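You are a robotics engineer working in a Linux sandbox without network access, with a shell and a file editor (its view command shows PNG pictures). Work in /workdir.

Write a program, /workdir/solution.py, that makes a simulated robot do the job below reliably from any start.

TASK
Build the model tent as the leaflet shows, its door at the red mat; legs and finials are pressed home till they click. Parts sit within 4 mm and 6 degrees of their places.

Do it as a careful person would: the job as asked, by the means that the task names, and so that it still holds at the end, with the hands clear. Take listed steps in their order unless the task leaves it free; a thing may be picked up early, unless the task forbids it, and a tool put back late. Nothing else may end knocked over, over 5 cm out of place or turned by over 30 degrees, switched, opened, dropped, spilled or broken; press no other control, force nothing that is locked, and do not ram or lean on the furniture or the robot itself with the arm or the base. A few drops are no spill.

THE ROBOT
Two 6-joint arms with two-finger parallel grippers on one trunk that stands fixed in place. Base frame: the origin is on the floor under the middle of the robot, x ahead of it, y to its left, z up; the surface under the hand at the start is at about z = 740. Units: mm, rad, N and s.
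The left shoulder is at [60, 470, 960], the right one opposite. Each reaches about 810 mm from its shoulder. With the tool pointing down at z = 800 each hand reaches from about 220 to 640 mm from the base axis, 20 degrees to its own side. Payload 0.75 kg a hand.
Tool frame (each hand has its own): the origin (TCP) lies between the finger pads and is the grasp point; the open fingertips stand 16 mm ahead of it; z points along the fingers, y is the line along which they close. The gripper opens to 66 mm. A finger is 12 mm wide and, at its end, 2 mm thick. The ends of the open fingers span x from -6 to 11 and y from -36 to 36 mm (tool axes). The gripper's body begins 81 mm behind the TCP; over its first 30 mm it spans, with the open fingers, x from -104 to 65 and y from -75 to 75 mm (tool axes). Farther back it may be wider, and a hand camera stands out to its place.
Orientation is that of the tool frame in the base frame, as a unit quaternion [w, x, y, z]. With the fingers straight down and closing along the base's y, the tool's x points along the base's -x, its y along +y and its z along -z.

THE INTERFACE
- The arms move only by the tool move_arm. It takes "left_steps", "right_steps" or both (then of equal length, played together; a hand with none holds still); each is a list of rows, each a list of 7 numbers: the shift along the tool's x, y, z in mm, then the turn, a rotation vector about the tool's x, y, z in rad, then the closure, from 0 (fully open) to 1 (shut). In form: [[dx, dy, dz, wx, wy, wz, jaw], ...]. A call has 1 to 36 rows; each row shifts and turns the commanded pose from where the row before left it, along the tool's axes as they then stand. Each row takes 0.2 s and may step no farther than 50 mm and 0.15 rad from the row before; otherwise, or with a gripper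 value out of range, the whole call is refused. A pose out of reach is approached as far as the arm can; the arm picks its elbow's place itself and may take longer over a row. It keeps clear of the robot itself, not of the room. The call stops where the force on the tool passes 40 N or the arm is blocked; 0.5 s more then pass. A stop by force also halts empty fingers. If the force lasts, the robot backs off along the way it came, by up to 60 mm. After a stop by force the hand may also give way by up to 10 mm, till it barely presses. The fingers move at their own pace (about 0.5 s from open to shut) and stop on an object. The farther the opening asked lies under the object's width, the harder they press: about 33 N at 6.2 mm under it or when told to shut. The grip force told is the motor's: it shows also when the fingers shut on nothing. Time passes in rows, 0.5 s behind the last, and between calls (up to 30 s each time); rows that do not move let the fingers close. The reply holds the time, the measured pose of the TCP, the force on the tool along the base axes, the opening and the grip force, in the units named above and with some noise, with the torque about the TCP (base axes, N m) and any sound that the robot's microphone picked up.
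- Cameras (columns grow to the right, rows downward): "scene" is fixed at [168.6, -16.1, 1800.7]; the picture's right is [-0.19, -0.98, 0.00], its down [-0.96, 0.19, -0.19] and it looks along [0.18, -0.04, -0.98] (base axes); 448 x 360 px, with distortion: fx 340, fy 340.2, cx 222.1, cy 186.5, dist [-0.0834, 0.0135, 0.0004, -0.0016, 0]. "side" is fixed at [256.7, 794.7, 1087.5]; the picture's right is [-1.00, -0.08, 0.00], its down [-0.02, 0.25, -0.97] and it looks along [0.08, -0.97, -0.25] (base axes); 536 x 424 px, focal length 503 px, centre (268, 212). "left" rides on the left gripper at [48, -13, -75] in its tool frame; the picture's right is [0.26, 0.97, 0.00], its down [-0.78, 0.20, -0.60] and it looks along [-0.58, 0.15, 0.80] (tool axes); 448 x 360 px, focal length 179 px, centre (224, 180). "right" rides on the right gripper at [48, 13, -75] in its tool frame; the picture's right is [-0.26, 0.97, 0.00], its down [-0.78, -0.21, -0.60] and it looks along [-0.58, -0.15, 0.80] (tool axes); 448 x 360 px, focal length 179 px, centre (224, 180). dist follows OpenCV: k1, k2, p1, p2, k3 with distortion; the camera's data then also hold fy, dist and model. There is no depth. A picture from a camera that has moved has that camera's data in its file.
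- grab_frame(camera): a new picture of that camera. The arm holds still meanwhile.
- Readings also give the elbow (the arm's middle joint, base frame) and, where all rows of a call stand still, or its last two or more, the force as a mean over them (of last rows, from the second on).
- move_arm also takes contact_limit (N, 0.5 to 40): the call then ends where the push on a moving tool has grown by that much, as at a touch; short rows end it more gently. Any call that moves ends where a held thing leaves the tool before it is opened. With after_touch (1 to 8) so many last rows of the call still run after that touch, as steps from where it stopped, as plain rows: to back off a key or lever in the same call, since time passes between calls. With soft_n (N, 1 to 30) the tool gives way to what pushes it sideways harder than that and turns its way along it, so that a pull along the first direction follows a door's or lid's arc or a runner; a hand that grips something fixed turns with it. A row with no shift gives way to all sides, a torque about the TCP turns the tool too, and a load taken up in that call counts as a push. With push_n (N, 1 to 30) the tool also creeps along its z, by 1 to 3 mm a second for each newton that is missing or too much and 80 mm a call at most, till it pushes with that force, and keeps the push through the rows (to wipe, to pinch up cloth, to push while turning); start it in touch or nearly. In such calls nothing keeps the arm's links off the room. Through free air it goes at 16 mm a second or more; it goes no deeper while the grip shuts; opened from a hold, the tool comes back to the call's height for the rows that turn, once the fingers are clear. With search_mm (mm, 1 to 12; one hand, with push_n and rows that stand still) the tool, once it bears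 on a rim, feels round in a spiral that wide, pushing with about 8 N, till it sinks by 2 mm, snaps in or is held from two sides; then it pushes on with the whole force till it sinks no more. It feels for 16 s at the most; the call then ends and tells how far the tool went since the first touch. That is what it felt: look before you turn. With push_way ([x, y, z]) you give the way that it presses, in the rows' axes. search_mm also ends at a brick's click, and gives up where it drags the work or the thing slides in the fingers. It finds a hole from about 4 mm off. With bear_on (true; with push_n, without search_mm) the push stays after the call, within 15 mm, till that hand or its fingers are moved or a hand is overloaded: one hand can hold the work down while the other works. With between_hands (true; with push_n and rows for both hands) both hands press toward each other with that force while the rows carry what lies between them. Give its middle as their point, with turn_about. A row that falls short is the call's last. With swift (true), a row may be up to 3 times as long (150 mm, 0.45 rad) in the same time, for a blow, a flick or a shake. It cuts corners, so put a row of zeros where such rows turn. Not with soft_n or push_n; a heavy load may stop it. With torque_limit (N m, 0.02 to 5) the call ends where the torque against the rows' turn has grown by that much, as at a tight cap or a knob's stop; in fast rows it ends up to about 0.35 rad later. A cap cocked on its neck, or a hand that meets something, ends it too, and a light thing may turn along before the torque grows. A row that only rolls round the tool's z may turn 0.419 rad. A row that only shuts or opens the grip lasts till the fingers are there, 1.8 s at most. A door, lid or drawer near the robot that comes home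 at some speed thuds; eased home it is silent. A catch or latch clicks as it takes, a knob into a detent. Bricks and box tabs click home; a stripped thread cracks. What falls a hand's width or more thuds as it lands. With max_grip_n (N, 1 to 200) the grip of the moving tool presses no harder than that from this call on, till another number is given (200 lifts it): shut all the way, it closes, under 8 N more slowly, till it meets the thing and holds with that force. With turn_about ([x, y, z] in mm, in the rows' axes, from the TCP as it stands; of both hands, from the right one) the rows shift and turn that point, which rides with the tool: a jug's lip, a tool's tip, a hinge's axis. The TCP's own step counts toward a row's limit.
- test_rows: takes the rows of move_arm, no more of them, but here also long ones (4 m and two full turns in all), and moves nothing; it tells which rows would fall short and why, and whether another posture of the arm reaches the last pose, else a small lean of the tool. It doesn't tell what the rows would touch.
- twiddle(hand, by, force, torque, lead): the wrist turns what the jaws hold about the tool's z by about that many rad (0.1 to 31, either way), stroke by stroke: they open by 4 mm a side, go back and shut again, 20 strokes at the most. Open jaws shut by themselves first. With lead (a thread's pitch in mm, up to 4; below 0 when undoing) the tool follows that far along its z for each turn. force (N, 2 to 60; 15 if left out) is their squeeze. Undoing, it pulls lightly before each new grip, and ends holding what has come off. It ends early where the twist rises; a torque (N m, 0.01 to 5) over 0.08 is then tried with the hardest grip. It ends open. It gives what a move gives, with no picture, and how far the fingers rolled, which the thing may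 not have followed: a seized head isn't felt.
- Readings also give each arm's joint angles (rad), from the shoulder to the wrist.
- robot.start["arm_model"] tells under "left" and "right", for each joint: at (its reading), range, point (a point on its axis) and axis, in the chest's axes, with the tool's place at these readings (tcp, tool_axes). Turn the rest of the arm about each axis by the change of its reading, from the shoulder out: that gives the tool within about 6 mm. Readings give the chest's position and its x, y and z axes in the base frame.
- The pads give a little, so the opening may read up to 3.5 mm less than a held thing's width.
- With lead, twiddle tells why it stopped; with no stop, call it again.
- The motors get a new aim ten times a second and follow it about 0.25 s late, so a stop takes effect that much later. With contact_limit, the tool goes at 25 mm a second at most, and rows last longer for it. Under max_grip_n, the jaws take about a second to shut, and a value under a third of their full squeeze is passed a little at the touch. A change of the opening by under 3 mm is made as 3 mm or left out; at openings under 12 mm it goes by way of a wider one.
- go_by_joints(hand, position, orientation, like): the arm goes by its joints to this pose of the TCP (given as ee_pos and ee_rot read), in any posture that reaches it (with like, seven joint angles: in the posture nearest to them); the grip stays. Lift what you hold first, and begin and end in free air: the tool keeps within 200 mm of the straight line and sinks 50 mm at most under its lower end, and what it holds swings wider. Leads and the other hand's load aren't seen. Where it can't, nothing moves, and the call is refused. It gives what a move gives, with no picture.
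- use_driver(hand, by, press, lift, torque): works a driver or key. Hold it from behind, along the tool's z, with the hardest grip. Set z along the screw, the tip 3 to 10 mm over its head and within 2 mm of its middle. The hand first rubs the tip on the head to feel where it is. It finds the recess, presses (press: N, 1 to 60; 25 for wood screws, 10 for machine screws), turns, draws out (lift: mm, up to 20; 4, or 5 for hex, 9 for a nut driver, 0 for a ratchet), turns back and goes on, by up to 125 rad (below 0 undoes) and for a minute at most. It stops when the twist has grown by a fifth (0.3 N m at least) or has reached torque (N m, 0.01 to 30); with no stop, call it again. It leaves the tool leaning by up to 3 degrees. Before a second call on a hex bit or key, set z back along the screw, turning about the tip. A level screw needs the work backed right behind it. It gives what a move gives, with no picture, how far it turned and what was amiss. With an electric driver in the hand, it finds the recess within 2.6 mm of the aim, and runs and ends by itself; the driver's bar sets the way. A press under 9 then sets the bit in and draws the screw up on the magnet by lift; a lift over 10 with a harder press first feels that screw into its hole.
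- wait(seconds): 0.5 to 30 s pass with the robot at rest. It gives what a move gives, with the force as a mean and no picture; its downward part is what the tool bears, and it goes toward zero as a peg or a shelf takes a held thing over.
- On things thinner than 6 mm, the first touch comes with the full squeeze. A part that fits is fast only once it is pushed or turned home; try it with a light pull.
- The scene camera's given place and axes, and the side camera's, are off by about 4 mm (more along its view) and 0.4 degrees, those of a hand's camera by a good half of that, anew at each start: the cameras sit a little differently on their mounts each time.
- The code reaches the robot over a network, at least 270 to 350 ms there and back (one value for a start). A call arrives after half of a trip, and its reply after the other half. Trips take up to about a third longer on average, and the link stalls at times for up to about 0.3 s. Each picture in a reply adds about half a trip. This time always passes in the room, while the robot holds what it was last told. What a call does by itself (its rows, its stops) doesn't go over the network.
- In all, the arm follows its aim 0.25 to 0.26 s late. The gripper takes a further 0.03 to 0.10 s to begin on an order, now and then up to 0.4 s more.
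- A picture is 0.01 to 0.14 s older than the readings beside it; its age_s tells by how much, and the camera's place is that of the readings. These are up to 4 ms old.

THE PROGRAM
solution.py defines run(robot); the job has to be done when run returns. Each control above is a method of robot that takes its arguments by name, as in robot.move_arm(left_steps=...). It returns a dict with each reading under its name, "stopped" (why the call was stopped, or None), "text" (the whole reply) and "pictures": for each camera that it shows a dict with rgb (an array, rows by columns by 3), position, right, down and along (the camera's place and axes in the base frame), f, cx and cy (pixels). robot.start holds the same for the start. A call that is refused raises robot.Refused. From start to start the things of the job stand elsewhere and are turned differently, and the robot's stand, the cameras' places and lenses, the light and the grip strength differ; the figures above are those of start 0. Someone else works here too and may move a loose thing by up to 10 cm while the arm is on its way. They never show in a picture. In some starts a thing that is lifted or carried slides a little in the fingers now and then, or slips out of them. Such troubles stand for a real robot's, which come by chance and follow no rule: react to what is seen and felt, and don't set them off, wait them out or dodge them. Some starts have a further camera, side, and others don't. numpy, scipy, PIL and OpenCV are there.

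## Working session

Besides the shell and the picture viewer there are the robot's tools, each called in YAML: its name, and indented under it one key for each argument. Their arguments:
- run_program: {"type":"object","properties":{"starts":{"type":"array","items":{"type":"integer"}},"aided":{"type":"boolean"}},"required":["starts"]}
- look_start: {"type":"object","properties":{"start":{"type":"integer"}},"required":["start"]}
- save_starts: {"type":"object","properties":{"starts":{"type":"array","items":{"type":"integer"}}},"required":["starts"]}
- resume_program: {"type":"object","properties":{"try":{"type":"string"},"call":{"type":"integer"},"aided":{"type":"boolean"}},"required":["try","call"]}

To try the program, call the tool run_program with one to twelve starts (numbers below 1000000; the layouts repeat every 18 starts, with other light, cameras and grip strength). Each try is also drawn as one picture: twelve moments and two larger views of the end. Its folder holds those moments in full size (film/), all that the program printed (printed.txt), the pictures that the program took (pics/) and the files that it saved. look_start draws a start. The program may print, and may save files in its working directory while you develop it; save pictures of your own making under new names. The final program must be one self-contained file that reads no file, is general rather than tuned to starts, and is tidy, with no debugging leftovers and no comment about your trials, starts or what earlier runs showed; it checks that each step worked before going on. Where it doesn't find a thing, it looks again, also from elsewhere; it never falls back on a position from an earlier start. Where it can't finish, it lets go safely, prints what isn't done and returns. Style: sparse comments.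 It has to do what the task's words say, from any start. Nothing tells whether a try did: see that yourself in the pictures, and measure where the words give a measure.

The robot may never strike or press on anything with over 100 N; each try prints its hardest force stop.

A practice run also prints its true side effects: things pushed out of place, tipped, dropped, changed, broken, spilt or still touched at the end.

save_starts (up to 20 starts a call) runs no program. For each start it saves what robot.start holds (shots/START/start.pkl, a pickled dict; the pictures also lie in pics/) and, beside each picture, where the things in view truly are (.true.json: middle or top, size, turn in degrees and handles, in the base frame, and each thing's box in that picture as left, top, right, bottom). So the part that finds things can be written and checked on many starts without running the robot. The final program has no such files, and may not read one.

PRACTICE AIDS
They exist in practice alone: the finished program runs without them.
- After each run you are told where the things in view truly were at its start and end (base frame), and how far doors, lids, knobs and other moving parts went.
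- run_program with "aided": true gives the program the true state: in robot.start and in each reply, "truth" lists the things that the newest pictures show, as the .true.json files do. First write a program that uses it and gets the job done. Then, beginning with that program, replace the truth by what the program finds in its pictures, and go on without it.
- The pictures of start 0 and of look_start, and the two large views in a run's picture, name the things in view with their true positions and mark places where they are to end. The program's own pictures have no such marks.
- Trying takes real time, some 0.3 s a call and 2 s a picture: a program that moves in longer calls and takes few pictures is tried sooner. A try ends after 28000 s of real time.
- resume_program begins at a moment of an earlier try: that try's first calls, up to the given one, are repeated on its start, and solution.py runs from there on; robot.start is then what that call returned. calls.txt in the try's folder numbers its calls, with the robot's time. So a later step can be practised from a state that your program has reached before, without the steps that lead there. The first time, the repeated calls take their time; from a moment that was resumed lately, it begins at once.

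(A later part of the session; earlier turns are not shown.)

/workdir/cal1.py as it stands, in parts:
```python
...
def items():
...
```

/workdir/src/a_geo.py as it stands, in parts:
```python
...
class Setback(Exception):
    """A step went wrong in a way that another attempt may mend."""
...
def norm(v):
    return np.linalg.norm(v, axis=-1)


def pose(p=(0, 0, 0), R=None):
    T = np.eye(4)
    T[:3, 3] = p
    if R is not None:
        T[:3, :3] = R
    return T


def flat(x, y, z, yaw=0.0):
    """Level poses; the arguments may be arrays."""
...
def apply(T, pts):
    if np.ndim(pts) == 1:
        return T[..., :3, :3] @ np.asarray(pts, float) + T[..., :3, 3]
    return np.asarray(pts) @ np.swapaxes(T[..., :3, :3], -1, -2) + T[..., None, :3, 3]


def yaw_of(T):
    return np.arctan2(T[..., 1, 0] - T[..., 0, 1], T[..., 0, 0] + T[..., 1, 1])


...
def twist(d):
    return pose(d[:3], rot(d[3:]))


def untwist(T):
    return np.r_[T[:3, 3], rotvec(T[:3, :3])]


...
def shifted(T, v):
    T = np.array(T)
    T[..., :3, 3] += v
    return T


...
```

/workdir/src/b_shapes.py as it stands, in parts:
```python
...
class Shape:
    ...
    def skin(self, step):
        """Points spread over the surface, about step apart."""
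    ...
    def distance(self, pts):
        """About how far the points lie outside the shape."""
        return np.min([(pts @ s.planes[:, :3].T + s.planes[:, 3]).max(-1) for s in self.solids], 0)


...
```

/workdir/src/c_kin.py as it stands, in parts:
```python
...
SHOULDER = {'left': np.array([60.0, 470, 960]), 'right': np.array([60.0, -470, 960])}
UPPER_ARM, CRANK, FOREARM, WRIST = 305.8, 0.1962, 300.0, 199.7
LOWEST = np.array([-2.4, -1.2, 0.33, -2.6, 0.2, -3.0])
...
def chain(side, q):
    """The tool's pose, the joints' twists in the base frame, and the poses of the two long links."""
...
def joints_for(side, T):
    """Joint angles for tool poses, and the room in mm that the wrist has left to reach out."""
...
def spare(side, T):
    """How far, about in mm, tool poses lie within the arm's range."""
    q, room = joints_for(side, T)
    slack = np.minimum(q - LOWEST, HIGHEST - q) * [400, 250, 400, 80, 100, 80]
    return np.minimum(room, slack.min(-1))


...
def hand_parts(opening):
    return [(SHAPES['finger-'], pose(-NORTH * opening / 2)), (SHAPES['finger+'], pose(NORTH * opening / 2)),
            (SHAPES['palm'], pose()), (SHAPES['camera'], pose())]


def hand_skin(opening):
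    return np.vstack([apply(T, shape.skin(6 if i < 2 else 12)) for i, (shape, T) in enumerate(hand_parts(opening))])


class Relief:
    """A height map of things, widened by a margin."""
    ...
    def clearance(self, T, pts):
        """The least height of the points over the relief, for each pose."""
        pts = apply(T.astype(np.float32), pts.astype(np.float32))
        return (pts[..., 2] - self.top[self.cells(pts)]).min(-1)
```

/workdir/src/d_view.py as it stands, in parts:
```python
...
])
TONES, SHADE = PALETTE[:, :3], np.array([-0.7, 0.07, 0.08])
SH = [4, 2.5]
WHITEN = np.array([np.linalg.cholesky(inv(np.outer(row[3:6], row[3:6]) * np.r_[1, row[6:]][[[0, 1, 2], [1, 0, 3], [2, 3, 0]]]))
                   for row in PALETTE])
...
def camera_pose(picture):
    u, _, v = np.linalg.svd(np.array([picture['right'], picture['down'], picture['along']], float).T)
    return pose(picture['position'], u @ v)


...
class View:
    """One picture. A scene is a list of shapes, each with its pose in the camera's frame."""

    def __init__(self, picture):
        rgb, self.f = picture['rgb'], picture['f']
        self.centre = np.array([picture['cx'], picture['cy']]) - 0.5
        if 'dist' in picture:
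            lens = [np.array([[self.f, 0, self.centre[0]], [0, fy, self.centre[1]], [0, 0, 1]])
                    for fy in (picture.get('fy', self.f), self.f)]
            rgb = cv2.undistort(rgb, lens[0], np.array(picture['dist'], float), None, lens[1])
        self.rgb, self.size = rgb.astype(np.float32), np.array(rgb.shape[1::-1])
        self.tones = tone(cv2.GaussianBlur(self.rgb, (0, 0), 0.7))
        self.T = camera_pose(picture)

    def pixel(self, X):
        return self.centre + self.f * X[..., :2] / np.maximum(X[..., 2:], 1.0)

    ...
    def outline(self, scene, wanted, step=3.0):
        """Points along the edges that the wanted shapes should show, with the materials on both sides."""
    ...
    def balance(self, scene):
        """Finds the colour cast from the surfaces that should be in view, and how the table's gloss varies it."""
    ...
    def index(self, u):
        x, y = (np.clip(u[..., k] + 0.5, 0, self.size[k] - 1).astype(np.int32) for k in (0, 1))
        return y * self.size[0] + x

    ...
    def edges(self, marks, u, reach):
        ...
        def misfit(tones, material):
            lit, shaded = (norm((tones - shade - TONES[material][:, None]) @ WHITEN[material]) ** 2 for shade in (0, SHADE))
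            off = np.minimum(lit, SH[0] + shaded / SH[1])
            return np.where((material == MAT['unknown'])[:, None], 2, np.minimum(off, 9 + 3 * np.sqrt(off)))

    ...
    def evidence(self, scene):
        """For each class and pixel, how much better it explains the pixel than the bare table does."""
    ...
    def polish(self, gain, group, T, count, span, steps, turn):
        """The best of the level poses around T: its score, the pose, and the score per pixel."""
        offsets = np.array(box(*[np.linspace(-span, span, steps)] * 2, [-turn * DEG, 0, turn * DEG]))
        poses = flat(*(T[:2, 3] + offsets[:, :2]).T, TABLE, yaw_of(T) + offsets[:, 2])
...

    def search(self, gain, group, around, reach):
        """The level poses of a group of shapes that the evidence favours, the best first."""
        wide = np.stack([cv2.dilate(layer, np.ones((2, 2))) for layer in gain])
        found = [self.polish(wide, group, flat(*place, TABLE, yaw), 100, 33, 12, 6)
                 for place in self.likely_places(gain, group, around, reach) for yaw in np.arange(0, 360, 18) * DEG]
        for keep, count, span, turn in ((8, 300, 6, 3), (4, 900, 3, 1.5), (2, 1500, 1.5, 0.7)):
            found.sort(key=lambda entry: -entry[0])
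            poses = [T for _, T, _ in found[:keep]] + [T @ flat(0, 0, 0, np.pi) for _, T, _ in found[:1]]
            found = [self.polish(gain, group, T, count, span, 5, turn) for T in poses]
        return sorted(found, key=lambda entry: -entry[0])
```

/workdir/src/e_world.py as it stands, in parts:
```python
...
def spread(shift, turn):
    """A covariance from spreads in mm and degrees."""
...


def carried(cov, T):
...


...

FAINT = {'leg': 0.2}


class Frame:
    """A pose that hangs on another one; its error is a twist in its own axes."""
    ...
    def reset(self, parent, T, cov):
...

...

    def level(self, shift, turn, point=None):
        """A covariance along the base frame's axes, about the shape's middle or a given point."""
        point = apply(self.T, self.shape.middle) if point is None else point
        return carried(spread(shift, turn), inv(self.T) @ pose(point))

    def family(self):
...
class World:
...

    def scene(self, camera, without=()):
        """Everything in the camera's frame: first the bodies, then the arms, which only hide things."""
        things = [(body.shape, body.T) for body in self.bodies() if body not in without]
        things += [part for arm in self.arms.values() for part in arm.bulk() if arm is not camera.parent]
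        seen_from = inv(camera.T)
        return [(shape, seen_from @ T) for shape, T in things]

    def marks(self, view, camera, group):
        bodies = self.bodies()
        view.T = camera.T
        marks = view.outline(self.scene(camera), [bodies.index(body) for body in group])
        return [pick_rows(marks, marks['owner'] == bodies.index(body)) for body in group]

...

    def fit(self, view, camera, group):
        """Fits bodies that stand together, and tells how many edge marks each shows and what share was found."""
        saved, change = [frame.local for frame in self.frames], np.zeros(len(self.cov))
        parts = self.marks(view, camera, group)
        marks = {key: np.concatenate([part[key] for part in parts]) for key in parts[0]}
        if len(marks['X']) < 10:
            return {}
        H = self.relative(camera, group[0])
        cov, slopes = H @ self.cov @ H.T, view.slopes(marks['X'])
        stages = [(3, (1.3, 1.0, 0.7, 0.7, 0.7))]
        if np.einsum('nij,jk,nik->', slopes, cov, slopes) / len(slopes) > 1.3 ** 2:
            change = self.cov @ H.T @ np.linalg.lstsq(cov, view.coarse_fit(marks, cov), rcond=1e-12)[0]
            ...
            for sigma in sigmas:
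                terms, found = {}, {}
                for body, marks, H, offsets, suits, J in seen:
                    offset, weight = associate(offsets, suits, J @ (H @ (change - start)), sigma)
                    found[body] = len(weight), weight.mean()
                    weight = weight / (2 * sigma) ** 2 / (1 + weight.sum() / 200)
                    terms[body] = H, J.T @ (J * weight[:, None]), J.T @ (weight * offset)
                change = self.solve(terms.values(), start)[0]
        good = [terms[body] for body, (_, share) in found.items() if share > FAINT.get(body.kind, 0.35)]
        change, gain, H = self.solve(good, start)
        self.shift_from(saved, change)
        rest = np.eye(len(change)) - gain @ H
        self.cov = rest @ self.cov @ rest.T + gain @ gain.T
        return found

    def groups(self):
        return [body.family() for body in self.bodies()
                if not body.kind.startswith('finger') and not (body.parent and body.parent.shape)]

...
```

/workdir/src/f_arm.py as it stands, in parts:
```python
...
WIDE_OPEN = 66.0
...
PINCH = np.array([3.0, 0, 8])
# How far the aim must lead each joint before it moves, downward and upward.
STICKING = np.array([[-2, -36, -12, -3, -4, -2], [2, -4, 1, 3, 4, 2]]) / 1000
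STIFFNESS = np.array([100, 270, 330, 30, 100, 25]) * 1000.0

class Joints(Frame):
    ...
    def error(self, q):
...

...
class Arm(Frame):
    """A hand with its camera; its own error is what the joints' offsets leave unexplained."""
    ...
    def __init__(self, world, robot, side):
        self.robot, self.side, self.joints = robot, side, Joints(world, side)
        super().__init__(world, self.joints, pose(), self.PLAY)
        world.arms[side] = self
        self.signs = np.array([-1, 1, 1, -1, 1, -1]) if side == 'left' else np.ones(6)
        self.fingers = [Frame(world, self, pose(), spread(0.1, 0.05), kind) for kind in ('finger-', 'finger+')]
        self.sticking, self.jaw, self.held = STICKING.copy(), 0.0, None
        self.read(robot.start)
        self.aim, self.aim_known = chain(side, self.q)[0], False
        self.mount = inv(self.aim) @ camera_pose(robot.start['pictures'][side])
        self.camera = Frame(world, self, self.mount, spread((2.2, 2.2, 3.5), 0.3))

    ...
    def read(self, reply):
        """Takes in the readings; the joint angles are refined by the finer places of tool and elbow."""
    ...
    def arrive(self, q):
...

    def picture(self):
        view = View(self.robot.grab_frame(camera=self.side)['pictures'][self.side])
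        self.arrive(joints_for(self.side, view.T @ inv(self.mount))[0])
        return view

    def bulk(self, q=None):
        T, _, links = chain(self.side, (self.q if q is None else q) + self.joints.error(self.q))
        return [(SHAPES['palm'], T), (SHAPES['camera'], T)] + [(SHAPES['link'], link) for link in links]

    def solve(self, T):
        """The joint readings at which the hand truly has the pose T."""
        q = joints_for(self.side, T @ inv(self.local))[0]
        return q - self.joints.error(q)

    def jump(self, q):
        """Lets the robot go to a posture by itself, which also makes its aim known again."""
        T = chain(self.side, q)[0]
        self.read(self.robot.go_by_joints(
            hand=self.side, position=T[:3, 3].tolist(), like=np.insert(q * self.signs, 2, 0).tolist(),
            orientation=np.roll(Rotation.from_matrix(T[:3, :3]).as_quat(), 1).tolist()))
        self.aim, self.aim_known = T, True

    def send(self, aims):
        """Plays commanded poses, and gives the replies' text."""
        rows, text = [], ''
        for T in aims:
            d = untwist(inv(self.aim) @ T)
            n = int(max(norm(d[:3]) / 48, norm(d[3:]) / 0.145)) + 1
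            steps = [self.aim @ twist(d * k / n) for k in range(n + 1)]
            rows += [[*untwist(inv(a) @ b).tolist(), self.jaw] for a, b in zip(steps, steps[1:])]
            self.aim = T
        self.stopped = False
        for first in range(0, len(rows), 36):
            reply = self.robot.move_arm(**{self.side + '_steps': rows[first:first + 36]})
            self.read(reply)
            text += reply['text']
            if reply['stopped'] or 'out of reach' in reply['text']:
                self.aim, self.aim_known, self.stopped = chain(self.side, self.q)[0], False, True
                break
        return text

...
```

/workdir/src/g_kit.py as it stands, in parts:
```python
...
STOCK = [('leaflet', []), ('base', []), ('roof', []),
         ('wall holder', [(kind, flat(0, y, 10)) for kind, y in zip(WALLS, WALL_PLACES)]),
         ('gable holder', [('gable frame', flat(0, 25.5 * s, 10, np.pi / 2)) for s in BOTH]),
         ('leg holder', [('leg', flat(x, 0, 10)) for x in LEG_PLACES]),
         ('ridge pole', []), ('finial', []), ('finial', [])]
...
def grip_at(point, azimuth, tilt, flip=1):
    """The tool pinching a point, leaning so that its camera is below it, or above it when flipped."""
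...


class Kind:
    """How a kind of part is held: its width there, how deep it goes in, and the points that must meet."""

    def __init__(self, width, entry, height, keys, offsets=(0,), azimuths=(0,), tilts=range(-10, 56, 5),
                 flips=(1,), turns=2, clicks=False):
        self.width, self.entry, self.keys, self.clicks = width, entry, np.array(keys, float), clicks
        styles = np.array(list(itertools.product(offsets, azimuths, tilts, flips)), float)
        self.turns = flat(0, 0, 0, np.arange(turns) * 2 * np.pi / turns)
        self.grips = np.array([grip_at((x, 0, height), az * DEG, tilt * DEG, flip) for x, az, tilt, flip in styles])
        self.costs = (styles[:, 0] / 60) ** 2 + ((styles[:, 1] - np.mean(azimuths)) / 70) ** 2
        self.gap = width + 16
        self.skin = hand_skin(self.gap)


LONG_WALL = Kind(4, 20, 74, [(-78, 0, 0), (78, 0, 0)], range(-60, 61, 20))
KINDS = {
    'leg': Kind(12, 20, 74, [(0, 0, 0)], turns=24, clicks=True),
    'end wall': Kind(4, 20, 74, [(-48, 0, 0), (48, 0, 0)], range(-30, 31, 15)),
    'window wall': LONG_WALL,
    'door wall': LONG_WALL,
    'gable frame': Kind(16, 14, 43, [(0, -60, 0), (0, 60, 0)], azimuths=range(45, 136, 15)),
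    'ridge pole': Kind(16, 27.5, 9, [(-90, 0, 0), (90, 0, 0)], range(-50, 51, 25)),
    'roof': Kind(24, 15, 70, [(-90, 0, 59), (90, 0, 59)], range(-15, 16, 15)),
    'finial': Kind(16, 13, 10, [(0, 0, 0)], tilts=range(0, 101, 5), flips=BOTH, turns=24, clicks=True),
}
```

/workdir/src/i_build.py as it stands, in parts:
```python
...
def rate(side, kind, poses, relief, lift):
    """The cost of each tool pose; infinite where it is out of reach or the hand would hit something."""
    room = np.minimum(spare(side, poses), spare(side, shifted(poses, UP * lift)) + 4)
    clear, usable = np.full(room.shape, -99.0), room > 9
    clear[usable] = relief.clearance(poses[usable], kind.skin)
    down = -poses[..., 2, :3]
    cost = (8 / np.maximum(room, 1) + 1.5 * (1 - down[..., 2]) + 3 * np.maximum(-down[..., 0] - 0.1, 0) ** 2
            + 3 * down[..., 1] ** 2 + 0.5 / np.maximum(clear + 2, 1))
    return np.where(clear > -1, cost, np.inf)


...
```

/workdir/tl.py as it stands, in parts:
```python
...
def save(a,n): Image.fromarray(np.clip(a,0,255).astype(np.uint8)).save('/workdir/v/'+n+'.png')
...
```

```bash
cd /workdir; cp -r src src_old1; python - <<'E'
p='src/d_view.py'; s=open(p).read()
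s=s.replace("SH[0] + shaded / SH[1]","3 + shaded / 4").replace("np.array([-0.7, 0.07, 0.08])\nSH = [4, 2.5]\n","np.array([-0.7, 0.07, 0.12])\n")
s=s.replace("""        for keep, count, span, turn in ((8, 300, 6, 3), (4, 900, 3, 1.5), (2, 1500, 1.5, 0.7)):""","""        for keep, count, span, turn in ((8, 300, 6, 3), (4, 900, 3, 1.5), (2, 1500, 1.5, 0.7)):""")
open(p,'w').write(s)
p='src/e_world.py'; s=open(p).read()
s=s.replace('''FAINT = {'leg': 0.2}

''','''def tally(found):
    """The number of edge marks in some fits, and the share of them that was found."""
    counts, shares = np.reshape(list(found), (-1, 2)).T
    return counts.sum(), counts @ shares / max(counts.sum(), 1)


# The share of its edge marks that shows a body to be there.
PRESENT, FAINT = 0.4, {'leg': 0.25}

''')
s=s.replace("FAINT.get(body.kind, 0.35)","FAINT.get(body.kind, PRESENT)")
s=s.replace('''    def level(self, shift, turn, point=None):
        """A covariance along the base frame's axes, about the shape's middle or a given point."""
        point = apply(self.T, self.shape.middle) if point is None else point
        return carried(spread(shift, turn), inv(self.T) @ pose(point))
''','''    def level(self, shift, turn, T=None):
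        """A covariance along the base frame's axes, about the shape's middle, were the body at T."""
        T = self.T if T is None else T
        return carried(spread(shift, turn), inv(T) @ pose(apply(T, self.shape.middle)))
''')
s=s.replace('''    def scene(self, camera, without=()):''','''    def save(self):
        return self.cov.copy(), [(frame.parent, frame.local) for frame in self.frames]

    def restore(self, state):
        self.cov = state[0].copy()
        for frame, (parent, local) in zip(self.frames, state[1]):
            frame.parent, frame.local = parent, local

    def scene(self, camera, without=()):''')
s=s.replace("def marks(self, view, camera, group):\n        bodies = self.bodies()\n        view.T = camera.T\n        marks = view.outline(self.scene(camera),","def marks(self, view, group):\n        bodies = self.bodies()\n        view.T = view.camera.T\n        marks = view.outline(self.scene(view.camera),")
s=s.replace("self.marks(view, camera, group)","self.marks(view, group)").replace("def fit(self, view, camera, group):","def fit(self, view, group):")
s=s.replace("        saved, change = [frame.local for frame in self.frames], np.zeros(len(self.cov))\n","        camera, saved, change = view.camera, [frame.local for frame in self.frames], np.zeros(len(self.cov))\n")
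s=s[:s.index("    def groups(self):")]+'''    def weigh(self, views, body, guesses):
        """Fits a body as it is and from each guess; a guess is kept only if the pictures clearly favour it."""
        start, best = self.save(), None
        for guess in [None] + guesses:
            if guess:
                body.reset(*guess)
            found = [self.fit(view, body.family()) for view in views]
            count, share = tally(entry for fits in found for entry in fits.values())
            support = count * (share - PRESENT) - (3 + 0.04 * count if guess else 0)
            if best is None or support > max(best[0], 0):
                best = support, guess, self.save() if guess else start, found
            self.restore(start)
        self.restore(best[2])
        for view, fits in zip(views, best[3]):
            view.found.update(fits)
        return best[1] is not None

    def observe(self, view):
        """Corrects everything that the picture shows, beginning with what shows best."""
        view.T, view.found = view.camera.T, {}
        bodies, scene = self.bodies(), self.scene(view.camera)
        view.balance(scene)
        groups = [body.family() for body in bodies if body.kind in FITTED and not (body.parent and body.parent.shape)]
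        owners = view.outline(scene, [bodies.index(body) for group in groups for body in group], 6)['owner']
        counts = [np.isin(owners, [bodies.index(body) for body in group]).sum() for group in groups]
        for k in np.argsort(counts)[::-1]:
            if counts[k] > 4:
                view.found.update(self.fit(view, groups[k]))
'''
s=s.replace("PRESENT, FAINT = 0.4, {'leg': 0.25}\n","PRESENT, FAINT = 0.4, {'leg': 0.25}\nFITTED = set(SHAPES) - {'leaflet', 'finger-', 'finger+'}\n")
open(p,'w').write(s)

p='src/d_view.py'; s=open(p).read()
s=s.replace("    def __init__(self, picture):\n        rgb, self.f = picture['rgb'], picture['f']","    def __init__(self, picture, camera):\n        rgb, self.f, self.camera = picture['rgb'], picture['f'], camera")
open(p,'w').write(s)

p='src/f_arm.py'; s=open(p).read()
s=s.replace('''# How far the aim must lead each joint before it moves, downward and upward.
STICKING = np.array([[-2, -36, -12, -3, -4, -2], [2, -4, 1, 3, 4, 2]]) / 1000
''','''# How far the aim must lead each joint before it moves back or forth, and what the shoulder's load adds to that.
STICKING = np.array([[-2, -20, -13, -3, -3.5, -2], [2, 3, 0, 3, 3.5, 2]]) / 1000
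LOADED = np.array([[0, -36, 0, 0, 0, 0], [0, -10, 0, 0, 0, 0]]) / 1000
''')
s=s.replace("        self.sticking, self.jaw, self.held = STICKING.copy(), 0.0, None\n","        self.learned, self.jaw, self.held, self.heard, self.stopped = np.zeros((2, 6)), 0.0, None, '', False\n")
s=s[:s.index("    def picture(self):")]+'''    def picture(self):
        reply = self.robot.grab_frame(camera=self.side)
        view, self.heard = View(reply['pictures'][self.side], self.camera), self.heard + reply.get('text', '')
        self.arrive(joints_for(self.side, view.T @ inv(self.mount))[0])
        return view

    def bulk(self, q=None):
        T, _, links = chain(self.side, (self.q if q is None else q) + self.joints.error(self.q))
        return [(SHAPES['palm'], T), (SHAPES['camera'], T)] + [(SHAPES['link'], link) for link in links]

    def whole(self, q):
        """The arm in a posture, with its fingers and what they hold."""
        parts = self.bulk(q)
        return parts + [(body.shape, parts[0][1] @ body.local) for body in self.family() if body.shape]

    def solve(self, T):
        """The joint readings at which the hand truly has the pose T."""
        q = joints_for(self.side, T @ inv(self.local))[0]
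        return q - self.joints.error(q)

    def jump(self, q):
        """Lets the robot go to a posture by itself, which also makes its aim known again."""
        T = chain(self.side, q)[0]
        self.read(self.robot.go_by_joints(
            hand=self.side, position=T[:3, 3].tolist(), like=np.insert(q * self.signs, 2, 0).tolist(),
            orientation=np.roll(Rotation.from_matrix(T[:3, :3]).as_quat(), 1).tolist()))
        self.aim, self.aim_known, self.learned = T, True, self.learned / 2

    def send(self, aims):
        """Plays commanded poses."""
        rows, self.stopped = [], False
        for T in aims:
            d = untwist(inv(self.aim) @ T)
            n = int(max(norm(d[:3]) / 48, norm(d[3:]) / 0.145)) + 1
            steps = [self.aim @ twist(d * k / n) for k in range(n + 1)]
            rows += [[*untwist(inv(a) @ b).tolist(), self.jaw] for a, b in zip(steps, steps[1:])]
            self.aim = T
        for first in range(0, len(rows), 36):
            reply = self.robot.move_arm(**{self.side + '_steps': rows[first:first + 36]})
            self.read(reply)
            self.heard += reply['text']
            if reply['stopped'] or 'out of reach' in reply['text']:
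                self.aim, self.aim_known, self.stopped = chain(self.side, self.q)[0], False, True
                break
        if self.held and self.opening < 1.3:
            raise Setback(f'the {self.held.kind} has left the fingers')

    def sticking(self, q):
        return STICKING + LOADED * np.sin(q[1] + CRANK) + self.learned

    def aim_for(self, q):
        """The commanded pose for joint angles; a straighter elbow than the arm allows is shared out."""
        short = max(LOWEST[2] - 0.02 - q[2], 0)
        return chain(self.side, q + short * np.array([0, -0.5, 1, 0, -0.5, 0]))[0]

    def follow(self, path, free=True):
        """Leads the joints along a path, each as far ahead as it takes to overcome its friction."""
        path = np.array([self.q] + list(path))
        lead = np.clip(joints_for(self.side, self.aim)[0] - self.q, *self.sticking(self.q))
        way, aims = np.zeros(6), []
        for k in range(1, len(path)):
            ahead = path[min(k + 1, len(path) - 1)] - path[max(min(k - 1, len(path) - 3), 0)]
            way, (back, forth) = np.where(abs(ahead) > 0.0005, np.sign(ahead), way), self.sticking(path[k])
            lead = np.where(way > 0, forth, np.where(way < 0, back, lead))
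            aims += [self.aim_for(q + lead) for q in path[k - (k == 1):k + 1]]
        self.send(aims + aims[-1:] * 2)
        if free and not self.stopped:
            miss = np.clip(path[-1] - self.q, -0.012, 0.012) * abs(way)
            middle, half = self.learned.mean(0) + 0.35 * miss, (self.learned[1] - self.learned[0]) / 2 + 0.12 * miss * way
            self.learned = np.clip(middle, -0.03, 0.03) + np.outer(BOTH, np.clip(half, -0.002, 0.008))

    def line(self, T, speed=5.0, free=True):
        start = self.T
        d = untwist(inv(start) @ T)
        n = int(max(norm(d[:3]), 200 * norm(d[3:])) / speed) + 1
        self.follow([self.solve(start @ twist(d * k / n)) for k in range(1, n + 1)], free)

    def push(self, T, point, force):
        """Aims beyond the pose T so that a force bears on a point, without the hand turning."""
        q = self.solve(T)
        bend = chain(self.side, q)[1].T @ np.r_[force, np.cross(point, force)] / STIFFNESS
        goal = q + bend + np.where(bend > 0, *self.sticking(q)[::-1])
        start = joints_for(self.side, self.aim)[0]
        self.send([self.aim_for(start + (goal - start) * t) for t in (0.25, 0.5, 0.75, 1, 1, 1)])

    def open_to(self, width):
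        self.jaw = float(np.clip(1 - width / WIDE_OPEN, 0, 1))
        self.send([self.aim] * 3)
'''
open(p,'w').write(s)

p='src/g_kit.py'; s=open(p).read()
s=s[:s.index("class Kind:")]+'''class Kind:
    """How a kind of part is held: its width there, how deep it goes in, and the points that must meet."""

    def __init__(self, width, entry, height, keys, offsets=(0,), azimuths=(0,), tilts=range(-10, 56, 5), flips=(1,),
                 turns=2, faces=False, crown=None, shallow=0, usual=(0, 15, 30)):
        self.width, self.entry, self.keys, self.faces = width, entry, np.array(keys, float), faces
        # A part that clicks can also be pressed from this much above its grip.
        self.crown = crown
        styles = np.array(list(itertools.product(offsets, azimuths, tilts, flips)), float)
        self.turns = flat(0, 0, 0, np.arange(turns) * 2 * np.pi / turns)
        self.grips = np.array([grip_at((x, 0, height), az * DEG, tilt * DEG, flip) @ pose(-UP * shallow)
                               for x, az, tilt, flip in styles])
        self.costs = (styles[:, 0] / 60) ** 2 + ((styles[:, 1] - np.mean(azimuths)) / 70) ** 2
        self.usual = self.around(self.grips[np.isin(styles[:, 2], usual) & (styles[:, 3] == 1)]).reshape(-1, 4, 4)
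        self.gap = width + 16
        self.skin = hand_skin(self.gap)

    def around(self, grips):
        """Each grip in every turn that the part's symmetry allows."""
        return self.turns @ grips[:, None]


LONG_WALL = Kind(4, 20, 74, [(-78, 0, 0), (78, 0, 0)], range(-60, 61, 20), faces=True)
KINDS = {
    'leg': Kind(12, 20, 74, [(0, 0, 0)], turns=24, crown=21),
    'end wall': Kind(4, 20, 74, [(-48, 0, 0), (48, 0, 0)], range(-30, 31, 15), faces=True),
    'window wall': LONG_WALL,
    'door wall': LONG_WALL,
    'gable frame': Kind(16, 14, 43, [(0, -60, 0), (0, 60, 0)], azimuths=range(45, 136, 15)),
    'ridge pole': Kind(16, 27.5, 9, [(-90, 0, 0), (90, 0, 0)], range(-50, 51, 25), faces=True),
    'roof': Kind(24, 15, 70, [(-90, 0, 59), (90, 0, 59)], range(-15, 16, 15), faces=True),
    'finial': Kind(17, 13, 16, [(0, 0, 0)], tilts=range(0, 101, 5), flips=BOTH, turns=24, crown=17, shallow=2,
                   usual=(60,)),
    'socket': Kind(21, 0, 14, [(0, 0, 0)], turns=24, shallow=2),
}
'''
open(p,'w').write(s)
E
cat > src/h_site.py <<'E'
from g_kit import *
# ---------------------------------------------------------------- looking and moving about

PARKED = {'left': grip_at((340, 390, 1030), -65 * DEG, 35 * DEG),
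          'right': grip_at((340, -390, 1030), 65 * DEG, 35 * DEG)}
# Where the left hand looks for what the overhead camera doesn't show; the right hand mirrors these.
LOOKOUTS = [(330, 330, 1010), (520, 330, 1000), (330, 90, 1010), (470, 130, 1000)]
LINK_AXIS = np.outer(np.arange(0, 301, 30), UP)


def bearing(v):
    return np.arctan2(v[1], v[0])


def least_distance(pts, things):
    return min(shape.distance(apply(inv(T), pts)).min() for shape, T in things)


class Site:
    """The robot and what it knows of the table."""

    def __init__(self, robot):
        self.robot, self.world = robot, World()
        self.arms = [Arm(self.world, robot, side) for side in SHOULDER]
        self.overhead = Frame(self.world, None, camera_pose(robot.start['pictures']['scene']), spread((4, 4, 7), 0.4))

    def other(self, arm):
        return self.arms[arm is self.arms[0]]

    def stands(self):
        """What stands on the table by itself."""
        return [body for body in self.world.bodies() if body.parent is None and body.kind in FITTED]

    def relief(self, without=(), margin=4):
        """The height map of everything but what the hands carry."""
        left_out = [frame for arm in self.arms for frame in arm.family()] + list(without)
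        return Relief([(body.shape, body.T) for body in self.world.bodies() if body not in left_out], margin)

    def look(self, *arms):
        """Takes pictures with the hands, or else from overhead, and finds again what has moved or slid."""
        views = [arm.picture() for arm in arms]
        views = views or [View(self.robot.grab_frame(camera='scene')['pictures']['scene'], self.overhead)]
        for view in views:
            self.world.observe(view)
            for stand in self.stands():
                if self.missing(stand, [view]):
                    self.track(stand, view)
        for arm in arms:
            if arm.held:
                self.world.weigh(views, arm.held, [(arm, arm.held.T, self.play(arm.held, 4))])
        return views

    @staticmethod
    def missing(body, views):
        count, share = tally(view.found[part] for view in views for part in body.family() if part in view.found)
        return count > 20 and share < PRESENT

    @staticmethod
    def play(part, scale=1.0):
        """How a part may lie differently between the fingers; flat faces square it."""
        spin = 0.4 if KINDS[part.kind].faces else 1.2
        return carried(spread((0.8 * scale, 0.3, 0.8 * scale), (spin, 1.2 * scale, spin)), inv(part.local) @ pose(PINCH))

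    def search(self, view, group, around, reach, without=()):
        """The level poses of a group of shapes that a picture favours, each with its score and score per pixel."""
        view.T = view.camera.T
        gain = view.evidence(self.world.scene(view.camera, without))
        return [entry for entry in view.search(gain, group, around, reach) if entry[2] > 0.05], gain

    def track(self, body, view, reach=130):
        """Looks for a thing on the table around its known place, and tells whether the picture shows it."""
        family, resting = body.family(), RESTING.get(body.kind, pose())
        old = body.T @ inv(resting)
        group = [(part.shape, inv(old) @ part.T) for part in family]
        found, gain = self.search(view, group, old[:2, 3], reach, family)
        found = [entry for entry in found if body.kind in RESTING or np.cos(yaw_of(entry[1]) - yaw_of(old)) > 0]
        score, _, share = view.polish(gain, group, old, 1500, 1.5, 3, 1)
        guesses = [self.on_table(body, T @ resting, 3) for _, T, _ in found]
        if self.world.weigh([view], body, guesses):
            return True
        if body not in view.found and found and found[0][0] > 1.15 * score + 10:
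            body.reset(*guesses[0])
            return True
        return share > 0.05 or (body in view.found and not self.missing(body, [view]))

    @staticmethod
    def on_table(body, T, shift):
        """A guess that a body rests on the table, about at T."""
        return None, T, body.level((shift, shift, 0.1), (0.02, 0.02, shift * (2.5 if body.kind == 'finial' else 0.5)), T)

    def outlooks(self, first):
        """Pictures of the table: one that is at hand, then from the hands at several places."""
        yield first
        for (x, y, z), arm in itertools.product(LOOKOUTS, self.arms):
            point = np.array([x, y if arm.side == 'left' else -y, z])
            self.park(self.other(arm))
            self.swing(arm, grip_at(point, bearing(point - SHOULDER[arm.side]), -10 * DEG))
            yield self.look(arm)[0]

    def survey(self):
        for arm in self.arms:
            arm.jump(arm.solve(PARKED[arm.side]))
        first, = self.look()
        for kind, content in STOCK:
            resting = RESTING.get(kind, pose())
            group = [(SHAPES[kind], resting)] + [(SHAPES[name], local) for name, local in content]
            for view in [first] if kind == 'leaflet' else self.outlooks(first):
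                found = self.search(view, group, (440, 0), 600)[0]
                if found:
                    body = Frame(self.world, None, pose(), spread(0, 0), kind)
                    body.reset(*self.on_table(body, found[0][1] @ resting, 6 if view is first else 12))
                    for name, local in content:
                        Frame(self.world, body, local, spread((0.4, 0.4, 0.1), 0.4), name)
                    break
        self.world.observe(first)
        for arm in self.arms:
            self.world.fit(self.look(arm)[0], arm.fingers)

    def review(self):
        """Parks the hands and checks where everything stands."""
        for arm in self.arms:
            self.park(arm)
        first, = self.look()
        for stand in self.stands():
            if not self.track(stand, first) and stand.family()[-1].kind in KINDS:
                any(self.track(stand, view, 400) for view in self.outlooks(first))

    @staticmethod
    def outline_of(arm):
        pts = hand_skin(max(arm.opening, WIDE_OPEN * (1 - arm.jaw)))
        return pts if arm.held is None else np.vstack([pts, apply(arm.held.local, arm.held.shape.skin(6))])

    def apart(self, arm, path, postures=None):
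        """The least distance from the other arm and its load along a path of joint angles."""
        other, pts, mine = self.other(arm), self.outline_of(arm)[::4], []
        for q in path:
            T, _, links = chain(arm.side, q + arm.joints.error(q))
            mine += [apply(T, pts)] + [apply(link, LINK_AXIS) for link in links]
        return least_distance(np.vstack(mine), [part for q in postures or [other.q] for part in other.whole(q)])

    @staticmethod
    def raised(arm, T, height):
        """A pose that much higher, drawn toward the shoulder as far as the reach asks."""
        inward = (SHOULDER[arm.side] - T[:3, 3]) * [1, 1, 0]
        for back in range(0, 200, 15):
            higher = shifted(T, UP * height + inward / norm(inward) * back)
            if height == 0 or spare(arm.side, higher) > 5:
                return higher
        return T

    def swing(self, arm, T):
        """Goes through free air to T, as low as clears everything."""
        if not arm.aim_known:
            arm.jump(arm.solve(self.raised(arm, arm.T, 30)))
        pts, relief, best = self.outline_of(arm), self.relief(margin=9), None
        for detour, cruise in itertools.product(([], [PARKED[arm.side]]), (0, 800, 835, 870, 900, 930, 960, 1000, 1040)):
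            up, down = (self.raised(arm, end, max(cruise - apply(end, pts)[:, 2].min(), 0)) for end in (arm.T, T))
            corners, path = [arm.q] + [arm.solve(corner) for corner in [up, *detour, down, T]], []
            for a, b in zip(corners, corners[1:]):
                path += list(np.linspace(a, b, int(norm((b - a) * [600, 600, 450, 150, 200, 120]) / 12) + 2)[1:])
            poses = np.array([chain(arm.side, q + arm.joints.error(q))[0] for q in path])
            from_ends = np.minimum(*(norm(poses[:, :3, 3] - end[:3, 3]) for end in (arm.T, T)))
            lack = (np.maximum(np.minimum(from_ends / 3, 15) - relief.clearance(poses, pts), 0).sum()
                    + 5 * max(15 - self.apart(arm, path[1::2] or path), 0))
            if best is None or lack < best[0] - (10 if detour else 1):
                best = lack, path
            if lack < 1:
                break
        path = best[1]
        arm.follow(path[:-2][::-2][::-1] + path[-2:])
        if arm.stopped:
            raise Setback('the arm was stopped on its way')

    def park(self, arm):
        if norm(arm.T[:3, 3] - PARKED[arm.side][:3, 3]) > 30:
            self.swing(arm, PARKED[arm.side])

    def gate(self, arm, T):
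        """The nearest pose with room all round from which a straight line leads to T."""
        pts, wide, narrow = self.outline_of(arm), self.relief(margin=8), self.relief(margin=3)
        sideways = [(0, 0)] + [(r * np.cos(a), r * np.sin(a)) for r in (15, 30, 50) for a in np.arange(8) * np.pi / 4]
        offsets = np.array([(x, y, z) for x, y in sideways for z in range(0, 150, 10)])
        offsets = offsets[np.argsort(norm(offsets * [3, 3, 1]))]
        gates = shifted(np.tile(T, (len(offsets), 1, 1)), offsets)
        usable = spare(arm.side, gates) > 4
        gates, offsets = gates[usable], offsets[usable]
        clear = wide.clearance(gates, pts)
        for k in np.flatnonzero(clear > 6):
            way = shifted(np.tile(T, (12, 1, 1)), np.outer(np.arange(1, 13) / 12, offsets[k]))
            if narrow.clearance(way, pts).min() > 0:
                return gates[k]
        return gates[clear.argmax()] if len(gates) else T

    def watch(self, arm, point, busy):
        """Brings an idle hand to where its camera sees a point, clear of the other hand's poses."""
        other, arm.jaw = self.other(arm), 0.0
        styles = np.array(box(range(-45, 46, 15), (35, 50, 65), (110, 150, 190, 240, 300)), float)
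        toward = bearing(point - SHOULDER[arm.side])
        posts = np.array([grip_at(point, toward + az * DEG, tilt * DEG) @ pose(-UP * back) for az, tilt, back in styles])
        costs = (norm((styles - [0, 50, 0]) / [60, 40, 1e9]) ** 2 + styles[:, 2] / 100
                 + 3 * (abs(posts[:, :3, 2] @ busy[-1][:3, 1]) - 0.6) ** 2)
        usable = (spare(arm.side, posts) > 15) & (self.relief(margin=15).clearance(posts, self.outline_of(arm)) > 25)
        postures = [other.q] + [other.solve(T) for T in busy]
        for post in posts[usable][costs[usable].argsort()]:
            if self.apart(arm, [arm.solve(post)], postures) > 35:
                return self.swing(arm, post)
E
cat > src/i_plan.py <<'E'
from h_site import *
# ---------------------------------------------------------------- planning

Plan = namedtuple('Plan', 'cost arm part grip onward', defaults=[None] * 4)
Passing, Resting = namedtuple('Passing', 'T grip'), namedtuple('Resting', 'T')
NO_PLAN = Plan(np.inf)
MEETINGS = flat(*np.array(box((260, 320, 380, 440), (-90, 0, 90), (800, 850, 900, 950), np.arange(24) * 15 * DEG)).T)
BACKED = pose(-UP * 55)


def rate(arm, kind, poses, relief, lift, least=9):
    """The cost of each tool pose; infinite where it is out of reach or the hand would hit something."""
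    room = np.minimum(spare(arm.side, poses), spare(arm.side, shifted(poses, UP * lift)) + 4)
    down, clear = -poses[..., 2, :3], np.full(room.shape, -99.0)
    usable = (room > least) & (abs(down[..., 1]) < 0.25)
    clear[usable] = relief.clearance(poses[usable], kind.skin)
    cost = (8 / np.maximum(room, 1) + 1.5 * (1 - down[..., 2]) + 2 * np.maximum(-down[..., 0] - 0.1, 0) ** 2
            + 10 * down[..., 1] ** 2 + 0.5 / np.maximum(clear + 2, 1))
    return np.where(clear > -1, cost, np.inf)


def cheapest(plans):
    return min(plans, key=lambda plan: plan.cost, default=NO_PLAN)


def ease(poses, needs):
    """For each pose of a stand, the room that the arms have for the worst served of some sets of grips."""
    return np.min([np.max([spare(side, shifted(poses[:, None] @ grips, UP * 30)).max(1) for side in SHOULDER], 0)
                   for grips in needs], 0)


class Planner(Site):
    def placing(self, arm, slot, grips, relief, least=9):
        """For each grip and each turn of the part, the cost of setting it in its place."""
        kind = KINDS[slot.kind]
        return rate(arm, kind, self.base.T @ slot.T @ kind.around(grips), relief, kind.entry + 14, least)

    def taking(self, arm, kind, T, relief):
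        """For each grip and each of its turns, the cost of taking a part at T."""
        return rate(arm, kind, T @ kind.around(kind.grips), relief, 35) + kind.costs[:, None]

    def offers(self, parts):
        """The grips that each arm has on each part, with their costs."""
        for part in parts:
            kind = KINDS[part.kind]
            if part.parent in self.arms:
                yield part.parent, part, inv(part.local)[None, None], np.zeros((1, 1))
                continue
            relief = self.relief([part])
            for arm in self.arms:
                yield arm, part, kind.around(kind.grips), self.taking(arm, kind, part.T, relief)

    def plan(self, slot, offers):
        """The best way to get a part to a place: in one grip, from hand to hand, or by laying it down in between."""
        kind, relief, plans = KINDS[slot.kind], self.relief(), []
        onward = {arm: self.placing(arm, slot, kind.grips, relief).min(1) for arm in self.arms}
        for arm, part, grips, costs in offers:
            ahead = self.placing(arm, slot, grips[0], relief, 3).min(1) if arm.held is part else onward[arm]
            total = costs + ahead[:, None]
            plans.append(Plan(total.min(), arm, part, grips.reshape(-1, 4, 4)[total.argmin()]))
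        for arm, part, grips, costs in offers if cheapest(plans).cost > 5 else ():
            usable = np.isfinite(costs)
            if usable.any() and kind.faces:
                plans.append(self.passing(arm, part, grips[usable], costs[usable], onward[self.other(arm)]))
            if usable.any() and part.kind in RESTING and cheapest(plans).cost > 5:
                plans.append(self.resting(arm, part, grips[usable][costs[usable].argmin()], costs.min(), onward))
        return cheapest(plans)

    def passing(self, giver, part, firsts, costs, onward):
        """The cheapest pair of grips in which the hands, facing each other, have room to pass a part on."""
        kind, taker = KINDS[part.kind], self.other(giver)
        seconds = kind.around(kind.grips).reshape(-1, 4, 4)
        total = costs[:, None] + np.repeat(onward + kind.costs, len(kind.turns))
        ahead = (seconds[:, 0, 3] - firsts[:, None, 0, 3]) * firsts[:, None, 1, 1]
        total[(firsts[:, None, 1, 1] * seconds[:, 1, 1] > 0) | (ahead < 25)] = np.inf
        relief = self.relief([part], 15)
        places = MEETINGS[relief.clearance(MEETINGS, part.shape.skin(12)) > 35]
        for k in np.argsort(total, None)[:min(np.isfinite(total).sum(), 3000)]:
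            first, second = firsts[k // len(seconds)], seconds[k % len(seconds)]
            if least_distance(apply(inv(first) @ second, kind.skin), hand_parts(kind.gap)) < 12:
                continue
            room = np.min([spare(arm.side, places @ grip @ back) for arm, grip in ((giver, first), (taker, second))
                           for back in (pose(), BACKED)], 0)
            for T in places[np.argsort(places[:, 2, 3] / 20 - np.minimum(room, 60))[:min((room > 25).sum(), 8)]]:
                if (relief.clearance(np.array([T @ first, T @ second]), kind.skin).min() > 25
                        and self.apart(taker, [taker.solve(T @ second)], [giver.solve(T @ first)]) > 10):
                    return Plan(total.flat[k] + 2, giver, part, first, Passing(T, second))
        return NO_PLAN

    def resting(self, arm, part, grip, cost, onward):
        """The best free spot on the table from which a part can then be placed in one grip."""
        kind, relief = KINDS[part.kind], self.relief([part])
        level = flat(*np.array(box(range(240, 601, 40), range(-400, 401, 40), (TABLE,), np.arange(12) * 30 * DEG)).T)
        spots = level @ flat(0, 0, 0, -bearing(grip[:3, 1] @ self.lay(part).T[:3, :3]) * 0) @ self.lay(part)
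        spots = spots[self.relief([part], 35).clearance(spots, part.shape.hull) > -2]
        room = np.max([spare(other.side, spots[:, None] @ kind.around(kind.grips[np.isfinite(ahead)])[:, ::len(kind.turns) // 2]
                             .reshape(-1, 4, 4)).max(1, initial=0) for other, ahead in onward.items()], 0)
        spots = spots[(room > 40) & (spare(arm.side, spots @ grip) > 30)]
        plans = []
        for T in spots[np.argsort(norm(spots[:, :2, 3] - part.T[:2, 3]))[:40]]:
            again = min((self.taking(other, kind, T, relief) + ahead[:, None]).min() for other, ahead in onward.items())
            plans.append(Plan(cost + rate(arm, kind, (T @ grip)[None], relief, 35)[0] + again + 1, arm, part, grip, Resting(T)))
        return cheapest(plans)

    def hauling(self, stand, needs, handles, limit):
        """The pull on a stand that best brings some sets of grips into reach: the arm, handle, grip and shift."""
        others, relief = self.relief(stand.family(), 6), self.relief()
        inertia, pts = (0.8 * norm(stand.shape.hull[:, :2]).max()) ** 2, stand.shape.skin(12)
        ways = flat(0, 0, 0, np.arange(16) * np.pi / 8)[:, :3, 0]
        best, pull = min(ease(stand.T[None], needs)[0], 45) + 3, None
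        for kind, local, without in handles:
            grips = local @ kind.around(kind.grips).reshape(-1, 4, 4)
            relief = self.relief(without)
            costs = np.array([rate(arm, kind, stand.T @ grips, relief, 35) for arm in self.arms])
            if not np.isfinite(costs.min()):
                continue
            side, k = np.unravel_index(costs.argmin(), costs.shape)
            arm, grip, poses = self.arms[side], grips[k], np.tile(stand.T, (len(ways), 1, 1))
            free = abs(ways @ (stand.T @ grip)[:3, 1]) > (0.6 if kind.faces else -1)
            for length in range(10, limit + 1, 10):
                lever = poses[:, :3, :3] @ (local[:3, 3] * [1, 1, 0])
                turn = 10 * np.cross(lever, ways)[:, 2] / (norm(lever) ** 2 + inertia) * (not kind.faces)
                poses = shifted(poses @ flat(0, 0, 0, turn), 10 * ways - np.cross(np.outer(turn, UP), lever))
                hands = shifted(np.tile(stand.T @ grip, (len(ways), 1, 1)), ways * length)
                free &= (others.clearance(poses, pts) > -1) & np.isfinite(rate(arm, kind, hands, others, 35))
                free &= apply(poses, stand.shape.hull)[..., 0].min(1) > 205
                gains = np.where(free, np.minimum(ease(poses, needs), 45) - 0.1 * length - costs.min(), -np.inf)
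                if gains.max() > best:
                    best, pull = gains.max(), (arm, kind, grip, ways[gains.argmax()] * length, poses[gains.argmax()])
        return pull
E
```

```text
(no output)
```

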